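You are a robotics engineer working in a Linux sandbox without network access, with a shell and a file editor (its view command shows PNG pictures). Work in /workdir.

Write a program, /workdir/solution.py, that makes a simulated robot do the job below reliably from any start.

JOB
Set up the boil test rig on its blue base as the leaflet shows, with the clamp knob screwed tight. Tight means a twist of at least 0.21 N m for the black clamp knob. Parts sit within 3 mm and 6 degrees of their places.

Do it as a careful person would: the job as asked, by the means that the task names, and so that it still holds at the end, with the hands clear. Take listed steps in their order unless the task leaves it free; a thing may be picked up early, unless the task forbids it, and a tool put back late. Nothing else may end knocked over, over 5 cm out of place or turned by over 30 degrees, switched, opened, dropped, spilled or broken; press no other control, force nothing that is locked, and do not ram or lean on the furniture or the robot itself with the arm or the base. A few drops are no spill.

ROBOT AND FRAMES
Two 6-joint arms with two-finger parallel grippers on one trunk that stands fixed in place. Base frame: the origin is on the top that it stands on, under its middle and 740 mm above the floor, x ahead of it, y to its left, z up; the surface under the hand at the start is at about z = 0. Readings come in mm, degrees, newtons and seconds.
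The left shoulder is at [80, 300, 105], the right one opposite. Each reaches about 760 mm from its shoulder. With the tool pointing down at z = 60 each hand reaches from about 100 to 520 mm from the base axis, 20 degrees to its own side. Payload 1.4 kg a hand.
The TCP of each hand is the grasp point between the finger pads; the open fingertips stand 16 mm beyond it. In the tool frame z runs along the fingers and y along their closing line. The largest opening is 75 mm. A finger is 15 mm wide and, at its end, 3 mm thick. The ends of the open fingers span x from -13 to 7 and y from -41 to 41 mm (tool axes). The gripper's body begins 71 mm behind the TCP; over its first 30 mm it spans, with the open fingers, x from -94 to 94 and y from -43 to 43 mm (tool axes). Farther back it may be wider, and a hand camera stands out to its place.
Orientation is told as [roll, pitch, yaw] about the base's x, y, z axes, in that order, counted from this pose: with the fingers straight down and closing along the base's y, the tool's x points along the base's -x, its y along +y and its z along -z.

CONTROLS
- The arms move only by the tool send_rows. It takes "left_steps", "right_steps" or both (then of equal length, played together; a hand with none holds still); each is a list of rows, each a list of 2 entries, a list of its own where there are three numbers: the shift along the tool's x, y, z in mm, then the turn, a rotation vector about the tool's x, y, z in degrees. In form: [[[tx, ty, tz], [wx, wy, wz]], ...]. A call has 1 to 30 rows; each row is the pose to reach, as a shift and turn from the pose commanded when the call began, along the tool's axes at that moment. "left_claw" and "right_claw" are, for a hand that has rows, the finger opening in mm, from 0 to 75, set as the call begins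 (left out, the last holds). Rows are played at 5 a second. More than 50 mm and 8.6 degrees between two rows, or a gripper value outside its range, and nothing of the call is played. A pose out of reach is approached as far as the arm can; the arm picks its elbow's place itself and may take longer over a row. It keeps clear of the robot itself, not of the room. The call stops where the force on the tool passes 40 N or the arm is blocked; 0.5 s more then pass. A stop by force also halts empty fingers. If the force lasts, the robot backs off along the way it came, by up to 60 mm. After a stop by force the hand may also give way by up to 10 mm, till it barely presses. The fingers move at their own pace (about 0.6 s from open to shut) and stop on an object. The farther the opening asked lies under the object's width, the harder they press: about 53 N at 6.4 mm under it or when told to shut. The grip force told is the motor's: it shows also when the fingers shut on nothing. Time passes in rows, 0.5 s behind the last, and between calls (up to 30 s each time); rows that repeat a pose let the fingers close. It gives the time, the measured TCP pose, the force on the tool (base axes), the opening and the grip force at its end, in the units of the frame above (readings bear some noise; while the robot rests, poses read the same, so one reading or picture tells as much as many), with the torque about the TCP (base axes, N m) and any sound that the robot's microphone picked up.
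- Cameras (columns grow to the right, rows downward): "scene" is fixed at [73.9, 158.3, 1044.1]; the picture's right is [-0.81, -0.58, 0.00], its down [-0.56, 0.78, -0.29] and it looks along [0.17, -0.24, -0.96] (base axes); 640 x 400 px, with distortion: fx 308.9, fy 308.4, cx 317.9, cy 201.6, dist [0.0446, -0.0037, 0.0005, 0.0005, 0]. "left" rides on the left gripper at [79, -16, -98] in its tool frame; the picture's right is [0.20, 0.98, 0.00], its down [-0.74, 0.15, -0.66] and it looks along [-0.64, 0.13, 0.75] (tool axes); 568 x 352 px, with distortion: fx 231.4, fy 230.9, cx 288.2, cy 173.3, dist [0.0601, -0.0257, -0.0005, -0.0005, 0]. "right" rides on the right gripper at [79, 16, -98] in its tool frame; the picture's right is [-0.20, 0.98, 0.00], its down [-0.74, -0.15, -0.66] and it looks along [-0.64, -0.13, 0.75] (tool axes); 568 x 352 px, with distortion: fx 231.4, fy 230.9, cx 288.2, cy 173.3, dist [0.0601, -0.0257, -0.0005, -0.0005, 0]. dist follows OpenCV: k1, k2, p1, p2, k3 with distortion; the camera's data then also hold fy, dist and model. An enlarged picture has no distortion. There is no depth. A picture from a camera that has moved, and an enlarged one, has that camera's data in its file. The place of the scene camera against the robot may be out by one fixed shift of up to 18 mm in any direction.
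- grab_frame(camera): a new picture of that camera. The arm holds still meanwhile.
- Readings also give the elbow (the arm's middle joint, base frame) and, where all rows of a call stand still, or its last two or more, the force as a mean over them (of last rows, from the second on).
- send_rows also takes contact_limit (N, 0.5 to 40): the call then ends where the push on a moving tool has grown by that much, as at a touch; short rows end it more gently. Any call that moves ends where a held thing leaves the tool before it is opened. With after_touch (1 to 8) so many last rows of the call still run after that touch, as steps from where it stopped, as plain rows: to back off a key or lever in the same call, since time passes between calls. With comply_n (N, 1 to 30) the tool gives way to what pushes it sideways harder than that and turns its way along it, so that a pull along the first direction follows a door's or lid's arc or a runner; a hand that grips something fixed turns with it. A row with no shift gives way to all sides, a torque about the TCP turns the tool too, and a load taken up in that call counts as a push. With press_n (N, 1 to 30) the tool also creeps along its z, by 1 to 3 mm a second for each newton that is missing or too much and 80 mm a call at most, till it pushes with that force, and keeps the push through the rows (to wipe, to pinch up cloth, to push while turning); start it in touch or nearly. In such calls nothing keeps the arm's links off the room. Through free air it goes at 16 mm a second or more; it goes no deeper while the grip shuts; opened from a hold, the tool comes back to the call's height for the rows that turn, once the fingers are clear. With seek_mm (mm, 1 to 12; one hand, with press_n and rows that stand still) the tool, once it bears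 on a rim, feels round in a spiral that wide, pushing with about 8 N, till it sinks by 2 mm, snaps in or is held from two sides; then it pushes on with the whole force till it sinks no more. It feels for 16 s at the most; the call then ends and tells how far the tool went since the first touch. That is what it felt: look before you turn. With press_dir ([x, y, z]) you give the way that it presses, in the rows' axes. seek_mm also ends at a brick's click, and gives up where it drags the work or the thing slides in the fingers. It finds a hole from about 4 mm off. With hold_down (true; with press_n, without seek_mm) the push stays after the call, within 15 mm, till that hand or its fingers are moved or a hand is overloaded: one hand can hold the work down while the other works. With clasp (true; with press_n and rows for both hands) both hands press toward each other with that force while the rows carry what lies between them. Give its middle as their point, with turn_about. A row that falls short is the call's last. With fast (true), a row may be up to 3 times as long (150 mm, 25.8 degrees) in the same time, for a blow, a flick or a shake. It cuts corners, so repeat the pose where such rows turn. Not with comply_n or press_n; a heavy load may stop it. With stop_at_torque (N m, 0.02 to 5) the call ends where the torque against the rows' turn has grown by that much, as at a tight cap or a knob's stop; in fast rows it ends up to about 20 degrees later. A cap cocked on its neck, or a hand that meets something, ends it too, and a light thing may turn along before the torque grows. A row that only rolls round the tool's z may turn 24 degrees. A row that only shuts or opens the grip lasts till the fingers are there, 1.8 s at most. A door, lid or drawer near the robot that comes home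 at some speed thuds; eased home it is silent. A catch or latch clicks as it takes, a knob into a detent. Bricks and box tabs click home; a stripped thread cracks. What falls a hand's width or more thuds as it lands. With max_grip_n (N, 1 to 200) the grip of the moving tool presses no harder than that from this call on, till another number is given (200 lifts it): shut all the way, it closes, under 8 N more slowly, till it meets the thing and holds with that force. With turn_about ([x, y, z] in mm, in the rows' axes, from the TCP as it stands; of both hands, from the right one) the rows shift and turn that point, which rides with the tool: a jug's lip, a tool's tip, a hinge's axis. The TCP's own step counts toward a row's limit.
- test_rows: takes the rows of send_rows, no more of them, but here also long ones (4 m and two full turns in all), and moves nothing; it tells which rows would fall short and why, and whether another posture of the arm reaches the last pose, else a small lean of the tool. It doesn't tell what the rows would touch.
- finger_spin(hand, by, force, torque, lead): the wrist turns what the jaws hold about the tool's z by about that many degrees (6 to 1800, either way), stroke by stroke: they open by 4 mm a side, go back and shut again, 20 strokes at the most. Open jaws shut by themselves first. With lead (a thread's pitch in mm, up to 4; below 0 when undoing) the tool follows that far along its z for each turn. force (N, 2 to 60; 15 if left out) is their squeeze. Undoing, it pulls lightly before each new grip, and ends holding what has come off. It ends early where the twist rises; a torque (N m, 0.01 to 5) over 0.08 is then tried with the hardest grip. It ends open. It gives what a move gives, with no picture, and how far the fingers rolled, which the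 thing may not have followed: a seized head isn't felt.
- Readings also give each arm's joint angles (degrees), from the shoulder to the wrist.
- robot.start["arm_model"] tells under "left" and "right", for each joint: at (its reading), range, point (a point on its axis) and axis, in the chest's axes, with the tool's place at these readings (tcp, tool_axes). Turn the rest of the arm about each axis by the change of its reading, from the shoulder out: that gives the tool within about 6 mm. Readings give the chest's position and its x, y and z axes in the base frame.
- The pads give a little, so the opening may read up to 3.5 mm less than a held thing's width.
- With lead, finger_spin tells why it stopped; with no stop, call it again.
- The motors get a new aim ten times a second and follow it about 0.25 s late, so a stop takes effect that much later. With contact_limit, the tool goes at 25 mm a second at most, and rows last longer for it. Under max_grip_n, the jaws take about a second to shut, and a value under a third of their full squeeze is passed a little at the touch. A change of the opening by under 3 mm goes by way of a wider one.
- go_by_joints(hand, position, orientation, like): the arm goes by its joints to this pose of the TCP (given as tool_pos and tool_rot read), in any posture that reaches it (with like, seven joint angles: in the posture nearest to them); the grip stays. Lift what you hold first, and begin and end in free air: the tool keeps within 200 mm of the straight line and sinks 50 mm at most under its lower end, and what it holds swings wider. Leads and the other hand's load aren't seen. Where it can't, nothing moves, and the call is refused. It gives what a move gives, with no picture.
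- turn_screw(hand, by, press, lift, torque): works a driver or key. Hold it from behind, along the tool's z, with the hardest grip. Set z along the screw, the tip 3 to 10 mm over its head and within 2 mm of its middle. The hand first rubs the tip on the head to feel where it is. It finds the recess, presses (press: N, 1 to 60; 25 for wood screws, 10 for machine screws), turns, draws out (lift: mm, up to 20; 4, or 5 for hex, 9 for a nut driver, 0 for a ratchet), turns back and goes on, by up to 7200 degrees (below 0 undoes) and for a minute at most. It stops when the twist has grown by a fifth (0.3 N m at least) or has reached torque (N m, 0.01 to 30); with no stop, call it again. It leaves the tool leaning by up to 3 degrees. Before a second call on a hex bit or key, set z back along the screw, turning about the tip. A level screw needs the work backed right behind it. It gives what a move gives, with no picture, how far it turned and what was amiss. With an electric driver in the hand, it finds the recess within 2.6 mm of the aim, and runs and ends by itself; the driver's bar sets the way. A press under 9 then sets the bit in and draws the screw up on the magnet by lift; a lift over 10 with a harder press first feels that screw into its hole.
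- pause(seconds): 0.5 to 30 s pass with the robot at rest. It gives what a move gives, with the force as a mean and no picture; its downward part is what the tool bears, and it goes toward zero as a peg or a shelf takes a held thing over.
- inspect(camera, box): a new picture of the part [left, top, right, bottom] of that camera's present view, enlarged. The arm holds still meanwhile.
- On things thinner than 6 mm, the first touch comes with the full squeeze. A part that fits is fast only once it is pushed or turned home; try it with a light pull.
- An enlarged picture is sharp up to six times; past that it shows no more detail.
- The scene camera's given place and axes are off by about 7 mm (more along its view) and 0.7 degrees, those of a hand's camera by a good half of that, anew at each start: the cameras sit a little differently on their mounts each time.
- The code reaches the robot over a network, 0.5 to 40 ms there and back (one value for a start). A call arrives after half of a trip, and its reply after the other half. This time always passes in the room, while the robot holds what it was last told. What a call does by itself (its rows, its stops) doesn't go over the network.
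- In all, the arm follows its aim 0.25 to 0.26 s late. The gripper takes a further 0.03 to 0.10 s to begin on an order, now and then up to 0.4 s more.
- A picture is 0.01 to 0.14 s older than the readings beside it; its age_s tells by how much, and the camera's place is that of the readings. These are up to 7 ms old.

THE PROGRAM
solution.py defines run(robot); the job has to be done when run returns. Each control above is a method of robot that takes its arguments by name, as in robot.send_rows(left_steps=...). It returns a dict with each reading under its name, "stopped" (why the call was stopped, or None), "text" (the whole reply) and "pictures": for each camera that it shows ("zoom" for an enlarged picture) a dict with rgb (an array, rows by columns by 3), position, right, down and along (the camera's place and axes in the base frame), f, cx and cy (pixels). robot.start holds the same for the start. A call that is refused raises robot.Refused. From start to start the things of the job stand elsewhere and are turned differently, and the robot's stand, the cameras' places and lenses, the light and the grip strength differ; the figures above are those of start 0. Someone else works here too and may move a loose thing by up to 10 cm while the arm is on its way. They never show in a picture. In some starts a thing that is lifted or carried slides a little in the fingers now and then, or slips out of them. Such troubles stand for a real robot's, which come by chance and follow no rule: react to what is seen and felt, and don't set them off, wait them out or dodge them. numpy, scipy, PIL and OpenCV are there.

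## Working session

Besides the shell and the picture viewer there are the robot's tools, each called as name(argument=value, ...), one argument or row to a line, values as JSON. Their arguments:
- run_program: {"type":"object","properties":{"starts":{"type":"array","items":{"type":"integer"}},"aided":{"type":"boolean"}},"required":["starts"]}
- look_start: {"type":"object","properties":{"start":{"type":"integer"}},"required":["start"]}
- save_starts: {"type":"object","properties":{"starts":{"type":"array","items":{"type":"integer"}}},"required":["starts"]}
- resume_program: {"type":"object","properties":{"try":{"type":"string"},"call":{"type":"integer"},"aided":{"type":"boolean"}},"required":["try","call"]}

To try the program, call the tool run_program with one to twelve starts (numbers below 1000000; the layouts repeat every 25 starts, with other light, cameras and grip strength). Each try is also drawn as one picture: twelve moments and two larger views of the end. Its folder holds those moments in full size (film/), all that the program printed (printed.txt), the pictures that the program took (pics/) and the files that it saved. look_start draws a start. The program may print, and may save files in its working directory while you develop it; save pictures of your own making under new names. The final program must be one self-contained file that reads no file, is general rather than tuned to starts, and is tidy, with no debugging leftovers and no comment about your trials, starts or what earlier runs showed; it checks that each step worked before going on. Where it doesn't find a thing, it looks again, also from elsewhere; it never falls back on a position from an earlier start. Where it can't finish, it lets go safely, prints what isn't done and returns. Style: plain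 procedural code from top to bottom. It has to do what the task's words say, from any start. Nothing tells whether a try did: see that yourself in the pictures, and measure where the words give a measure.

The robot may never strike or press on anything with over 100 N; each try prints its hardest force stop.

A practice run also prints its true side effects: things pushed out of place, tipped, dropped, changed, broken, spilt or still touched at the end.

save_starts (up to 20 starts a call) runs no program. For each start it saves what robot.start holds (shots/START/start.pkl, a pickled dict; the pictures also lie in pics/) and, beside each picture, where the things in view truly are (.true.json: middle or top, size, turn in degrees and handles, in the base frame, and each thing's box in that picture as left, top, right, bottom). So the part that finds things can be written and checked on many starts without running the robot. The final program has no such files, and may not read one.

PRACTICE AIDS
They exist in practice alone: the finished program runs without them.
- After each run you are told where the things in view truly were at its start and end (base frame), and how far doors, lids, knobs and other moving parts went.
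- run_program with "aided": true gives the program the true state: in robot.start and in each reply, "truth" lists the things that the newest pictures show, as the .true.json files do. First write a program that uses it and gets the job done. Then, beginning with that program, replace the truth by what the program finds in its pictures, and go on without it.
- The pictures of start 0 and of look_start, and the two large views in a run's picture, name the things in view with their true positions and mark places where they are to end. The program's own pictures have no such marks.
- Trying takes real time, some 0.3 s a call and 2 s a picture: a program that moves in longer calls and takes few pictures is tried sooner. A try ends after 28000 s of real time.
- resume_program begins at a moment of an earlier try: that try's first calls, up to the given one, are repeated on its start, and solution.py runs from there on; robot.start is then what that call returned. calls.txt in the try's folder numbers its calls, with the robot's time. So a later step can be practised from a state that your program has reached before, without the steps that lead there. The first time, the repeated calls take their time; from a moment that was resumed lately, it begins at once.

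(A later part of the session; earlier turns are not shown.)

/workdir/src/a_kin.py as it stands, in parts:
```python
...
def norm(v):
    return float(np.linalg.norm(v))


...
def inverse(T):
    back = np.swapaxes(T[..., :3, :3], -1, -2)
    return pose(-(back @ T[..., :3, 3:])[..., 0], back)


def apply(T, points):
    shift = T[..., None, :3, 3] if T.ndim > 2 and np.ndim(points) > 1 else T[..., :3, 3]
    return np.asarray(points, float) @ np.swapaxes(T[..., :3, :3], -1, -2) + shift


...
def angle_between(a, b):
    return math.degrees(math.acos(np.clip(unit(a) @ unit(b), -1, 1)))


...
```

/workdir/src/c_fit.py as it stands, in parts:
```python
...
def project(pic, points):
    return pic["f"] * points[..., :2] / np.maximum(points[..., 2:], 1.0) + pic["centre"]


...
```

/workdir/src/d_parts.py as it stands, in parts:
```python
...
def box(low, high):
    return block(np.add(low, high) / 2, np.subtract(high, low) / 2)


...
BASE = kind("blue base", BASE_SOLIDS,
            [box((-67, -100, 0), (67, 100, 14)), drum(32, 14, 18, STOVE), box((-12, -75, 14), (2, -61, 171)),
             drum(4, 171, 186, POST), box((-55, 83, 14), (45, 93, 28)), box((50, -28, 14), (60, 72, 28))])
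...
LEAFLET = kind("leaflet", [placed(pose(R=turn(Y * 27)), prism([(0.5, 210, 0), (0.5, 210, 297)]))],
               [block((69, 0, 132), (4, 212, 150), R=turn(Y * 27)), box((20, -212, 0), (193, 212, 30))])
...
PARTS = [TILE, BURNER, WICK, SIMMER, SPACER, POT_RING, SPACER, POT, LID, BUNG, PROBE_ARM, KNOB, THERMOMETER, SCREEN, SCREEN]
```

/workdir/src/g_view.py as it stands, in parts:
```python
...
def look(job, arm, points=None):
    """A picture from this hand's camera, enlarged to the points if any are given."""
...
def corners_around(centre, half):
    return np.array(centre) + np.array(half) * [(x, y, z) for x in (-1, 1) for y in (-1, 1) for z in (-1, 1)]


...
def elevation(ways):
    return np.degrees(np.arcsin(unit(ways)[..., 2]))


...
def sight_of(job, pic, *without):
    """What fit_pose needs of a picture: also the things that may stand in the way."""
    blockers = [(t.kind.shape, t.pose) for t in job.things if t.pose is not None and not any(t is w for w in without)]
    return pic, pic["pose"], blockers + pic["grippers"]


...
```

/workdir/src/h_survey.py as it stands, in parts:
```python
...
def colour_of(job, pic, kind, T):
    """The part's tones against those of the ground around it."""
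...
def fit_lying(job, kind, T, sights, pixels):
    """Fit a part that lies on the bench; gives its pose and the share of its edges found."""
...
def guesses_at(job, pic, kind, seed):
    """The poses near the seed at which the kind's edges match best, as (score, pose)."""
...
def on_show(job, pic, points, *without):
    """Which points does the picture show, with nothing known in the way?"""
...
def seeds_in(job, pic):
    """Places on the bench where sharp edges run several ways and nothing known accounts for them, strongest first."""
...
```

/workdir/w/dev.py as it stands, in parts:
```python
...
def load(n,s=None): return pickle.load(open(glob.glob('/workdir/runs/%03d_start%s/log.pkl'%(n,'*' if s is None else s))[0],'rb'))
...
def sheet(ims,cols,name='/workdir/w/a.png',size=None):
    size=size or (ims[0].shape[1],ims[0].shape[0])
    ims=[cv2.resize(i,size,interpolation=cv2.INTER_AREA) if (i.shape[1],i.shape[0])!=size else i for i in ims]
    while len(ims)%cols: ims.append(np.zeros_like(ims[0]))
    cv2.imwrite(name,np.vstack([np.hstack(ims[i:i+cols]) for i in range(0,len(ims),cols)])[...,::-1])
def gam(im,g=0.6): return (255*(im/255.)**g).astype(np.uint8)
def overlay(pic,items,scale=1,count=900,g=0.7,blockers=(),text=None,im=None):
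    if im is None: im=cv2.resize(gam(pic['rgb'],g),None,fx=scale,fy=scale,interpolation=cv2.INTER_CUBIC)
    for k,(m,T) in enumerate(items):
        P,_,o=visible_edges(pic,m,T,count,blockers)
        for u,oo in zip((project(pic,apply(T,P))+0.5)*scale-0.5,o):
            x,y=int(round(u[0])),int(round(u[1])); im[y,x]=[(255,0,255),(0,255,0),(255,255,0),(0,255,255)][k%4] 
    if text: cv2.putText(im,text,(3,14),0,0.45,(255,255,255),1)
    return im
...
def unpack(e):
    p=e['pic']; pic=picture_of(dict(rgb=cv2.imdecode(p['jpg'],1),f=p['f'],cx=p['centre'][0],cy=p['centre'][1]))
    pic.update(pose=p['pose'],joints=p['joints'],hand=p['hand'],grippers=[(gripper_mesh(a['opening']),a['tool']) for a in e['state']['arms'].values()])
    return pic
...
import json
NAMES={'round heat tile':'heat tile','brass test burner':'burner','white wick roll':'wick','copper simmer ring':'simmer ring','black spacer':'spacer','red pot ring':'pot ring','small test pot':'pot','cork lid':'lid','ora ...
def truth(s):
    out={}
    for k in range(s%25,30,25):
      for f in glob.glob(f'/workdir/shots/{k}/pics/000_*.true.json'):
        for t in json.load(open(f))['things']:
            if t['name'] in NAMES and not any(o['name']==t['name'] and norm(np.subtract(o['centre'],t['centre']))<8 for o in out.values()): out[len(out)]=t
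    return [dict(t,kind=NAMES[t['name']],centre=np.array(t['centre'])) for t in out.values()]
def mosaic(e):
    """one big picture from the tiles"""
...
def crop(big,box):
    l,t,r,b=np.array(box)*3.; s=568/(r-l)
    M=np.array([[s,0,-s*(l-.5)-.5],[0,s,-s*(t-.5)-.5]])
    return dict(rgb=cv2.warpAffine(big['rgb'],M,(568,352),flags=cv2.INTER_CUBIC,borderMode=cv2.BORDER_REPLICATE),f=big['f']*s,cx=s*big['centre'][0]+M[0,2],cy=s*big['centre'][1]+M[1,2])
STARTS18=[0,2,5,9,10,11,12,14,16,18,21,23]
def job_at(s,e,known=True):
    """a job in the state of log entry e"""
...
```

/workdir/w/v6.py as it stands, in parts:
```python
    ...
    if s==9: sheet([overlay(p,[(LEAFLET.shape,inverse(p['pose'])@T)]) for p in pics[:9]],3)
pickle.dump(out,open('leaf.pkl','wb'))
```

View /workdir/w/a.png

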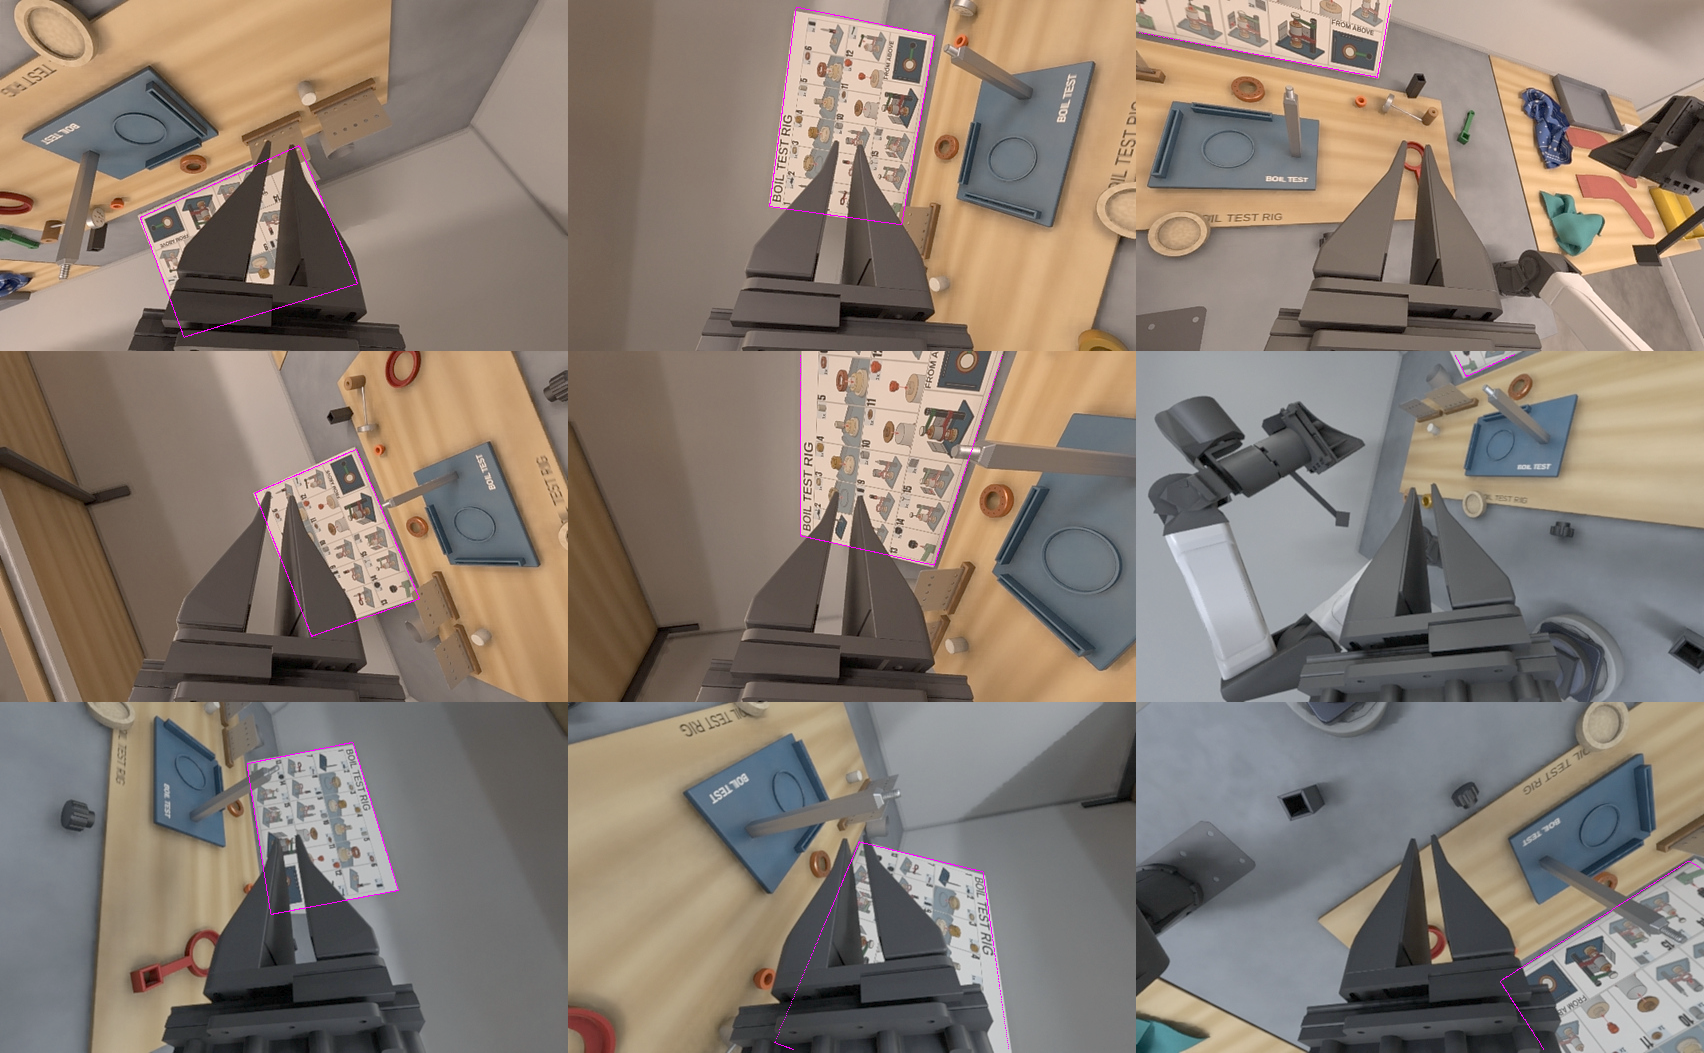

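```bash
cd /workdir/w && cat > v7.py <<'E'
exec(open('dev.py').read())
LEAF=pickle.load(open('leaf.pkl','rb'))
ims=[]; rec=[]; false=[]
for s in STARTS18:
    L=load(18,s); TR=[t for t in truth(s) if t['kind']!='draft screen']
    for n,e in enumerate([e for e in L if e.get('by')=='scan']):
        job=job_at(s,e); job.leaflet.pose=LEAF[s]; pic=unpack(e); pic['arm']=job.arms[pic['hand']]
        t0=time.time(); seeds,v,bw,shown,top=seeds_in(job,pic); dt=time.time()-t0
        eye=pic['pose'][:3,3]; used=np.zeros(len(seeds),bool)
        for t in TR:
            c=t['centre']; g=eye+(c-eye)*(eye[2]-14)/(eye[2]-c[2]); d=np.linalg.norm(seeds-g,axis=1) if len(seeds) else np.zeros(0); R=norm(t['size'])/2
            used|=d<R+5
            if on_show(job,pic,corners_around(c,[max(t['size'])/2.5]*2+[0])).all() and elevation(eye-c)>42:
                k=d<R+5; rec.append((t['kind'],v[k].max() if k.any() else 0,d[k][v[k].argmax()] if k.any() else -1,k.sum(),s,n))
        false+=list(v[~used])
        if s==int(sys.argv[1]) and n<8:
            im=gam(np.clip(np.exp(top['tone'])-20,0,255),.7); im[shown==0]//=2
            for p,vv,u in zip(seeds,v,used):
                xy=project(top,apply(inverse(top['pose']),p)).astype(int); cv2.circle(im,tuple(xy),8,(0,255,0) if u else (255,0,0),1); cv2.putText(im,'%d'%(vv*1000),tuple(xy+8),0,.5,(255,255,255))
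            ims.append(im)
for k in sorted(set(r[0] for r in rec)):
    a=np.array([r[1:4] for r in rec if r[0]==k]); print(k,len(a),np.percentile(a[:,0]*1000,[0,10,50]),np.percentile(a[:,1],[50,90,100]),a[:,2].mean())
print(len(false),np.percentile(np.array(false)*1000,[10,50,90]),dt,[r for r in rec if r[1]<.03])
sheet(ims,4,size=(440,440))
E
python v7.py 5
```

```text
bung 31 [192.84 212.57 260.61] [ 3.66  5.68 12.9 ] 1.0
burner 26 [256.99 278.22 335.73] [ 7.53 12.85 17.55] 1.0384615384615385
heat tile 21 [145.44 212.57 229.69] [ 6.09 12.6  36.43] 1.2857142857142858
knob 30 [184.25 194.8  247.36] [ 5.91 10.37 19.34] 1.1
lid 26 [197.97 256.5  325.17] [ 5.64 10.6  17.73] 1.2307692307692308
pot 25 [ 67.35 130.29 210.72] [16.61 24.26 45.57] 2.44
pot ring 18 [285.07 294.39 327.12] [56.62 62.38 65.47] 2.7777777777777777
probe arm 11 [227.41 263.56 284.71] [44.65 47.96 49.59] 2.1818181818181817
simmer ring 25 [209.27 276.43 346.05] [ 6.    9.76 18.19] 1.04
spacer 33 [208.27 234.58 299.95] [17.9  33.02 37.52] 1.4242424242424243
thermometer 15 [ 91.03 174.7  256.45] [32.91 40.85 45.4 ] 1.8
wick 20 [ 67.22 160.4  228.92] [ 4.23 11.36 17.87] 1.0
670 [ 22.21  46.14 172.46] 0.10729455947875977 []
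```

View /workdir/w/a.png

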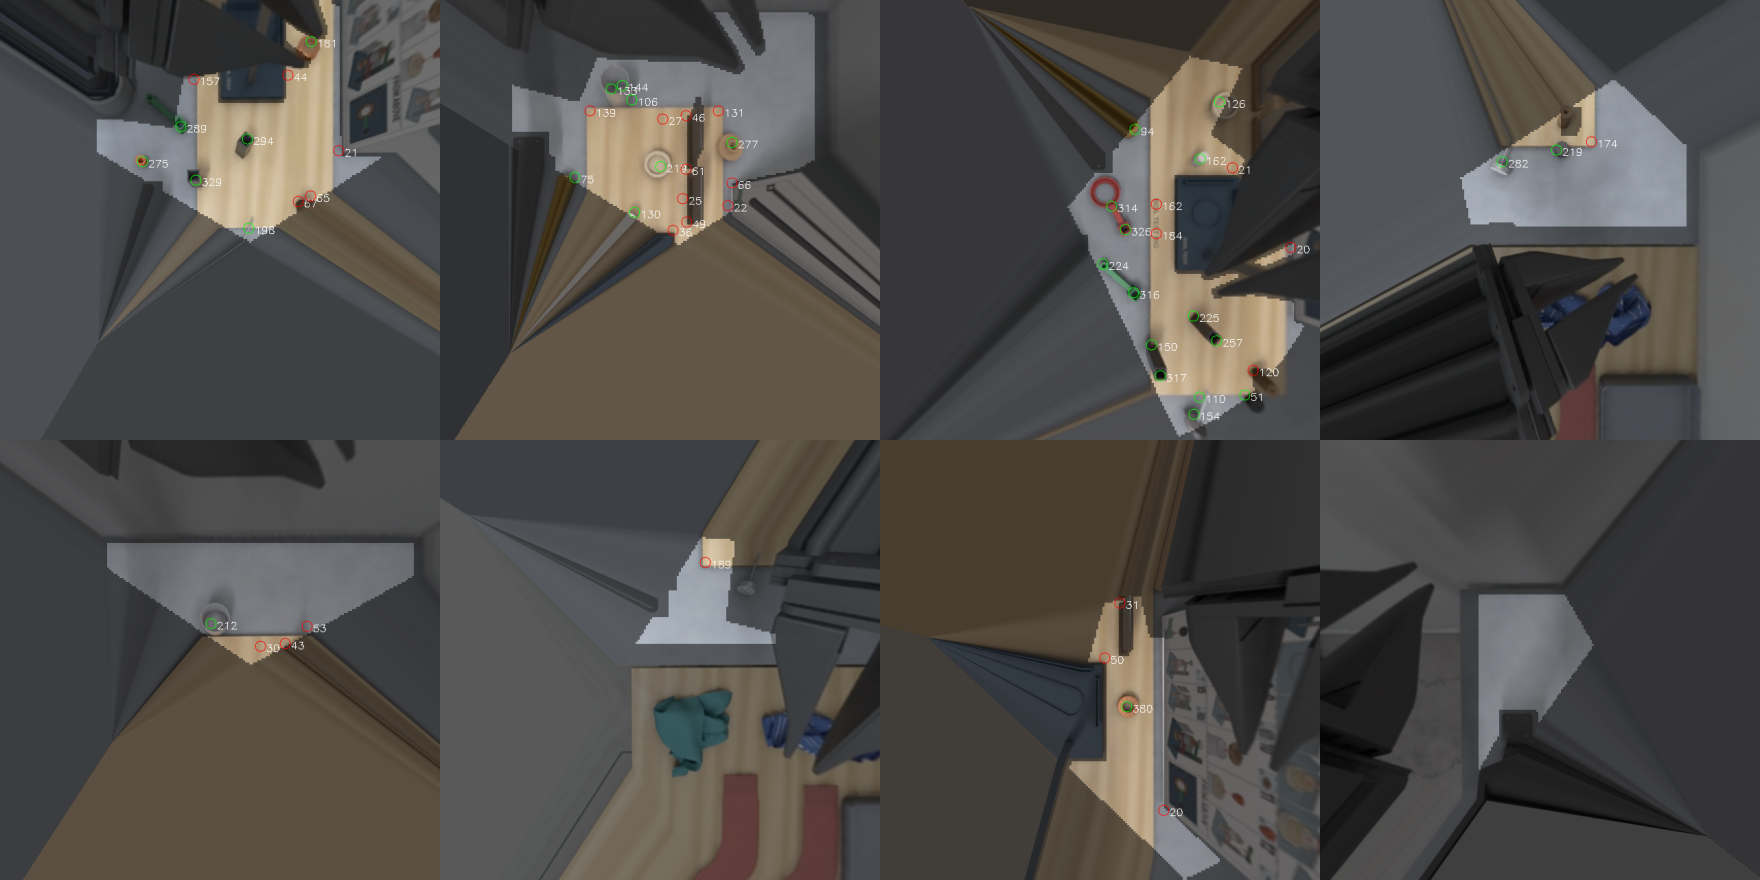

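```bash
cd /workdir/w && cat >> dev.py <<'E'
K={k.name:k for k in [BASE,LEAFLET]+PARTS}
def emulate(job,e):
    """make look() cut its pictures from the mosaic of this log entry"""
    big=[]; wide=unpack(e); arm=job.arms[wide['hand']]; arm.lens={k:wide[k] for k in('f','centre','size')}; arm.bulge=0
    def inspect(camera,box):
        if box[2]-box[0]>560: return {'pictures':{'zoom':dict(rgb=wide['rgb'],f=wide['f'],cx=wide['centre'][0],cy=wide['centre'][1])}}
        if not big: big.append(mosaic(e))
        return {'pictures':{'zoom':crop(big[0],box)}}
    job.robot=Record(inspect=inspect); return arm
E
cat > v8.py <<'E'
exec(open('dev.py').read())
LEAF=pickle.load(open('leaf.pkl','rb'))
rec=[]
for s in STARTS18[int(sys.argv[1])::2]:
    L=load(18,s); TR=[t for t in truth(s) if t['kind']!='draft screen']
    for n,e in enumerate([e for e in L if e.get('by')=='scan']):
        job=job_at(s,e); job.leaflet.pose=LEAF[s]; arm=emulate(job,e); pic=look(job,arm)
        seeds,v,bw,shown,top=seeds_in(job,pic); eye=pic['pose'][:3,3]
        for t in TR:
            c=t['centre']; g=eye+(c-eye)*(eye[2]-14)/(eye[2]-c[2]); d=np.linalg.norm(seeds-g,axis=1) if len(seeds) else np.zeros(0); R=norm(t['size'])/2
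            if on_show(job,pic,corners_around(c,[max(t['size'])/2.5]*2+[0])).all() and elevation(eye-c)>40 and (d<R+5).any():
                seed=seeds[np.flatnonzero(d<R+5)[0]]; kind_=K[t['kind']]
                z=look(job,arm,corners_around(seed,[max(55,1.8*kind_.radius)]*2+[0])); t0=time.time(); G=guesses_at(job,z,kind_,seed); t1=time.time()
                px=z['f']/norm(eye-seed)
                F=[(*fit_lying(job,kind_,T,[sight_of(job,z)],px*max(4,kind_.radius/7)),sc) for sc,T in G]; t2=time.time()
                b=int(np.argmax([f[1] for f in F])); T,sh,sc=F[b]
                u=project(z,apply(inverse(z['pose'])@T,kind_.middle)); r=kind_.radius*px*1.3; im=overlay(z,[(kind_.shape,inverse(z['pose'])@T)],1,200,.7)
                rec.append(dict(kind=t['kind'],s=s,n=n,share=sh,sc=sc,b=b,err=apply(T,kind_.middle)-c,tilt=angle_between(T[:3,2],Z)-t['tilt'],col=colour_of(job,z,kind_,T),t=(t1-t0,t2-t1),px=px,
                  im=cv2.resize(cv2.getRectSubPix(im,(int(2*r),int(2*r)),tuple(u)),(150,150),interpolation=cv2.INTER_AREA)))
pickle.dump(rec,open(f'r8_{sys.argv[1]}.pkl','wb'))
E
cat > v9.py <<'E'
exec(open('dev.py').read())
rec=sum((pickle.load(open(f'r8_{i}.pkl','rb')) for i in (0,1)),[])
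bad=[]
for k in sorted(set(r['kind'] for r in rec)):
    R=[r for r in rec if r['kind']==k]
    for r in R: r['e']=norm(r['err']); r['tilt']=min(abs(r['tilt']),abs(180-abs(r['tilt']))) if k in('wick','spacer') else abs(r['tilt'])
    g=lambda f,p: np.percentile([f(r) for r in R],p)
    print('%-12s'%k,len(R),'share',g(lambda r:r['share'],[0,10,50]),'sc',g(lambda r:r['sc'],[0,10,50]),'err',g(lambda r:r['e'],[50,90,100]),'tilt',g(lambda r:r['tilt'],[50,90,100]),'t',np.mean([r['t'] for r in R],0))
    bad+=[r for r in R if r['e']>5 or r['tilt']>7]
for r in bad: cv2.putText(r['im'],'%d/%d %.2f e%d t%d'%(r['s'],r['n'],r['share'],r['e'],r['tilt']),(2,12),0,.42,(255,255,255))
if bad: sheet([r['im'] for r in bad],10)
for k in (1,2):
    d=np.array([r['col'][1][k]-r['col'][1][k-1] for r in rec if r['col'][1][k] is not None and r['col'][1][k-1] is not None]); print(len(d),np.median(d,0),d.std(0))
E
export OMP_NUM_THREADS=1; time (python v8.py 0 & python v8.py 1; wait); python v9.py
```

```text
bung         35 share [0.72 0.81 0.88] sc [0.45 0.5  0.55] err [ 2.13  4.47 11.37] tilt [0.7  1.88 6.45] t [0.03 0.04]
burner       26 share [0.67 0.72 0.78] sc [0.44 0.46 0.54] err [2.53 4.26 5.32] tilt [179.17 179.75 179.82] t [0.04 0.04]
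heat tile    22 share [0.6  0.61 0.7 ] sc [0.38 0.39 0.45] err [2.35 3.45 4.41] tilt [  1.82   3.19 179.26] t [0.04 0.04]
knob         30 share [0.36 0.63 0.68] sc [0.25 0.35 0.41] err [ 1.94  4.09 20.38] tilt [ 1.86  6.01 89.58] t [0.03 0.04]
lid          27 share [0.64 0.67 0.77] sc [0.31 0.35 0.47] err [2.84 4.64 6.48] tilt [0.35 0.83 1.  ] t [0.04 0.04]
pot          25 share [0.65 0.69 0.74] sc [0.39 0.41 0.46] err [3.17 4.45 4.79] tilt [  1.01   2.38 178.58] t [0.05 0.04]
pot ring     18 share [0.66 0.68 0.74] sc [0.42 0.42 0.46] err [2.32 6.23 8.27] tilt [ 0.85  2.16 14.83] t [0.1  0.05]
probe arm    12 share [0.69 0.69 0.75] sc [0.29 0.35 0.4 ] err [2.49 4.3  5.42] tilt [  3.33 151.24 178.29] t [0.1  0.04]
simmer ring  25 share [0.68 0.71 0.77] sc [0.5  0.53 0.56] err [2.3  2.92 3.51] tilt [ 0.61  1.17 14.35] t [0.03 0.04]
spacer       33 share [0.71 0.73 0.8 ] sc [0.33 0.37 0.45] err [2.58 5.42 8.47] tilt [ 0.29  1.56 15.9 ] t [0.03 0.04]
thermometer  17 share [0.43 0.54 0.65] sc [0.31 0.34 0.36] err [ 3.85 20.63 41.82] tilt [ 2.79  6.17 14.9 ] t [0.11 0.04]
wick         20 share [0.61 0.64 0.7 ] sc [0.32 0.4  0.54] err [1.92 2.64 5.18] tilt [1.44 2.31 2.78] t [0.02 0.04]
129 [ 0.4   0.21 -0.06] [0.13 0.13 0.13]
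3 [-0.75 -0.4   0.04] [0.24 0.31 0.41]
real	1m23.355s
user	2m42.335s
sys	0m0.709s
```

View /workdir/w/a.png

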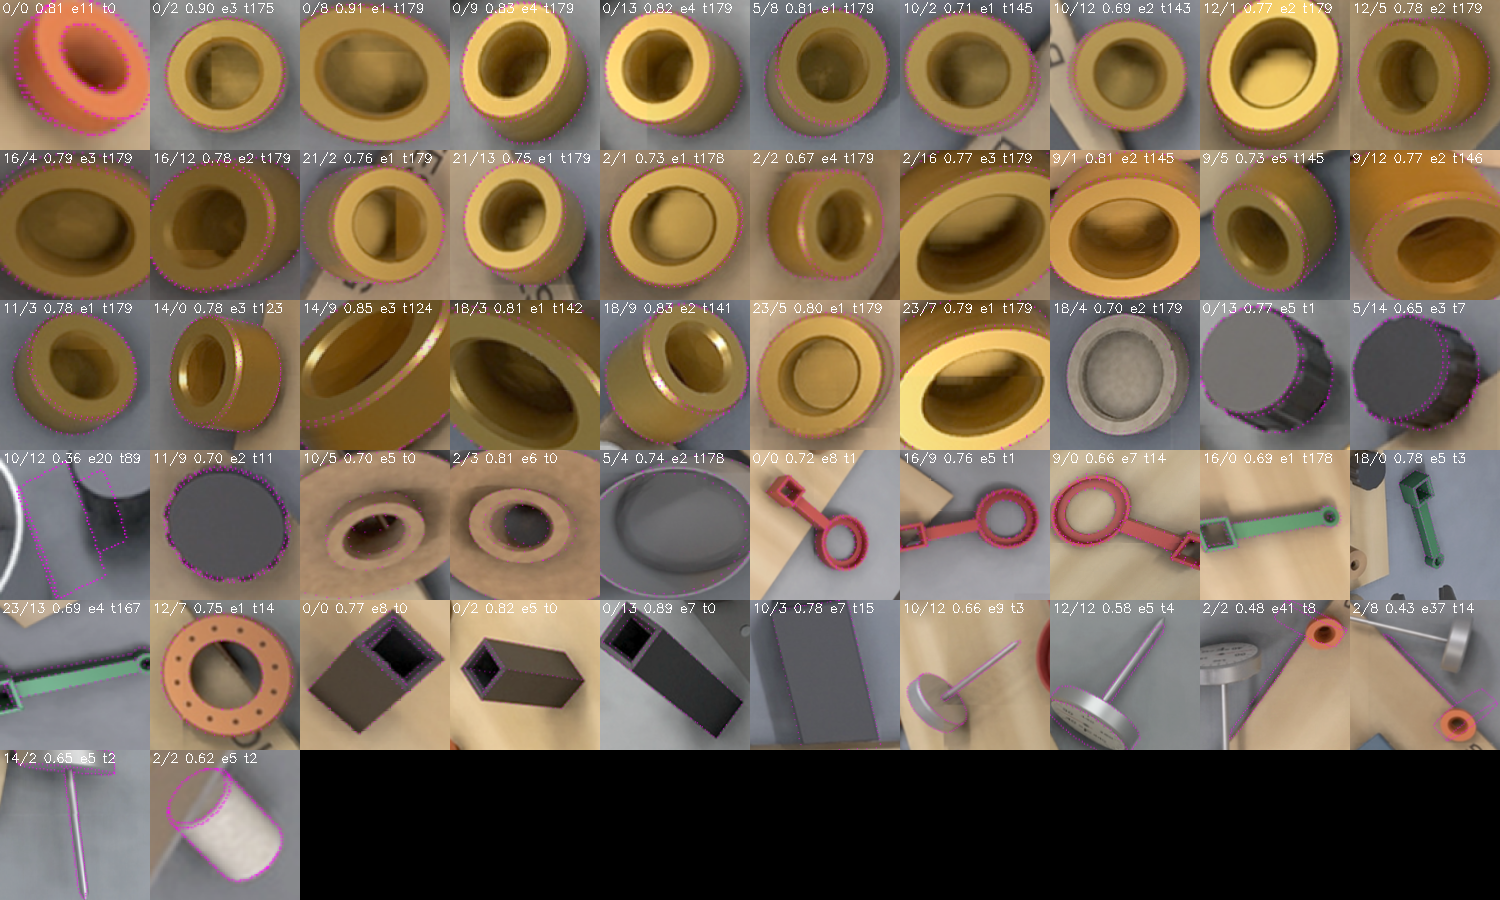

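```bash
cd /workdir/w && cat > v10.py <<'E'
exec(open('dev.py').read())
rec=sum((pickle.load(open(f'r8_{i}.pkl','rb')) for i in (0,1)),[])
M=np.array([[1/3,1/3,1/3],[1,-1,0],[0,1,-1]])
for k in sorted(set(r['kind'] for r in rec)):
    R=[r for r in rec if r['kind']==k and norm(r['err'])<12]
    c=np.array([M@(r['col'][0]-r['col'][2]) for r in R])
    print('%-12s'%k,np.median(c,0),c.std(0),c.min(0),c.max(0))
for s in STARTS18:
    R=np.array([r['err'] for r in rec if r['s']==s and norm(r['err'])<12]); print(s,R.mean(0),R.std(0))
E
python v10.py
```

```text
bung         [-0.16  0.65  0.47] [0.19 0.05 0.07] [-0.54  0.57  0.22] [0.09 0.74 0.58]
burner       [-0.21  0.29  0.67] [0.19 0.04 0.09] [-0.56  0.22  0.57] [0.38 0.38 0.84]
heat tile    [0.34 0.13 0.24] [0.07 0.01 0.03] [0.21 0.12 0.22] [0.49 0.16 0.31]
knob         [-0.4   0.03  0.03] [0.2  0.01 0.03] [-0.97  0.   -0.01] [-0.14  0.05  0.11]
lid          [-0.    0.27  0.35] [0.04 0.01 0.03] [-0.08  0.25  0.32] [0.12 0.29 0.44]
pot          [-0.1   0.03  0.04] [0.11 0.03 0.04] [-0.4 -0.  -0. ] [0.06 0.11 0.15]
pot ring     [-0.56  0.78  0.19] [0.17 0.04 0.07] [-0.81  0.67  0.01] [-0.3   0.87  0.26]
probe arm    [-0.36 -0.44  0.42] [0.15 0.06 0.04] [-0.73 -0.52  0.31] [-0.24 -0.31  0.46]
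simmer ring  [0.08 0.47 0.44] [0.21 0.03 0.05] [-0.29  0.39  0.35] [0.43 0.51 0.52]
spacer       [-0.7   0.05  0.06] [0.25 0.07 0.13] [-1.21 -0.   -0.02] [-0.17  0.19  0.43]
thermometer  [-0.15  0.1   0.12] [0.13 0.04 0.06] [-0.41  0.03  0.02] [0.04 0.16 0.25]
wick         [0.5  0.06 0.12] [0.11 0.02 0.05] [0.26 0.01 0.07] [0.66 0.08 0.23]
0 [ 0.7  -0.94 -0.2 ] [2.35 3.59 1.19]
2 [-0.25  0.29 -0.03] [2.6  1.63 1.35]
5 [-1.23  0.23 -0.15] [1.05 1.32 1.29]
9 [ 0.37  0.86 -0.06] [1.4  1.52 2.02]
10 [ 0.16  0.02 -0.07] [2.11 1.98 2.13]
11 [-0.56  0.37 -0.14] [1.58 1.44 0.86]
12 [ 0.81 -0.63  0.45] [1.43 1.27 1.16]
14 [ 0.38 -0.22 -0.29] [1.35 1.62 1.5 ]
16 [-0.11  0.61  0.26] [1.73 1.62 1.54]
18 [-0.37  0.06  0.05] [2.51 1.21 1.49]
21 [0.42 0.69 0.43] [1.13 1.2  1.57]
23 [-0.59  0.31  0.29] [0.82 1.14 1.13]
```

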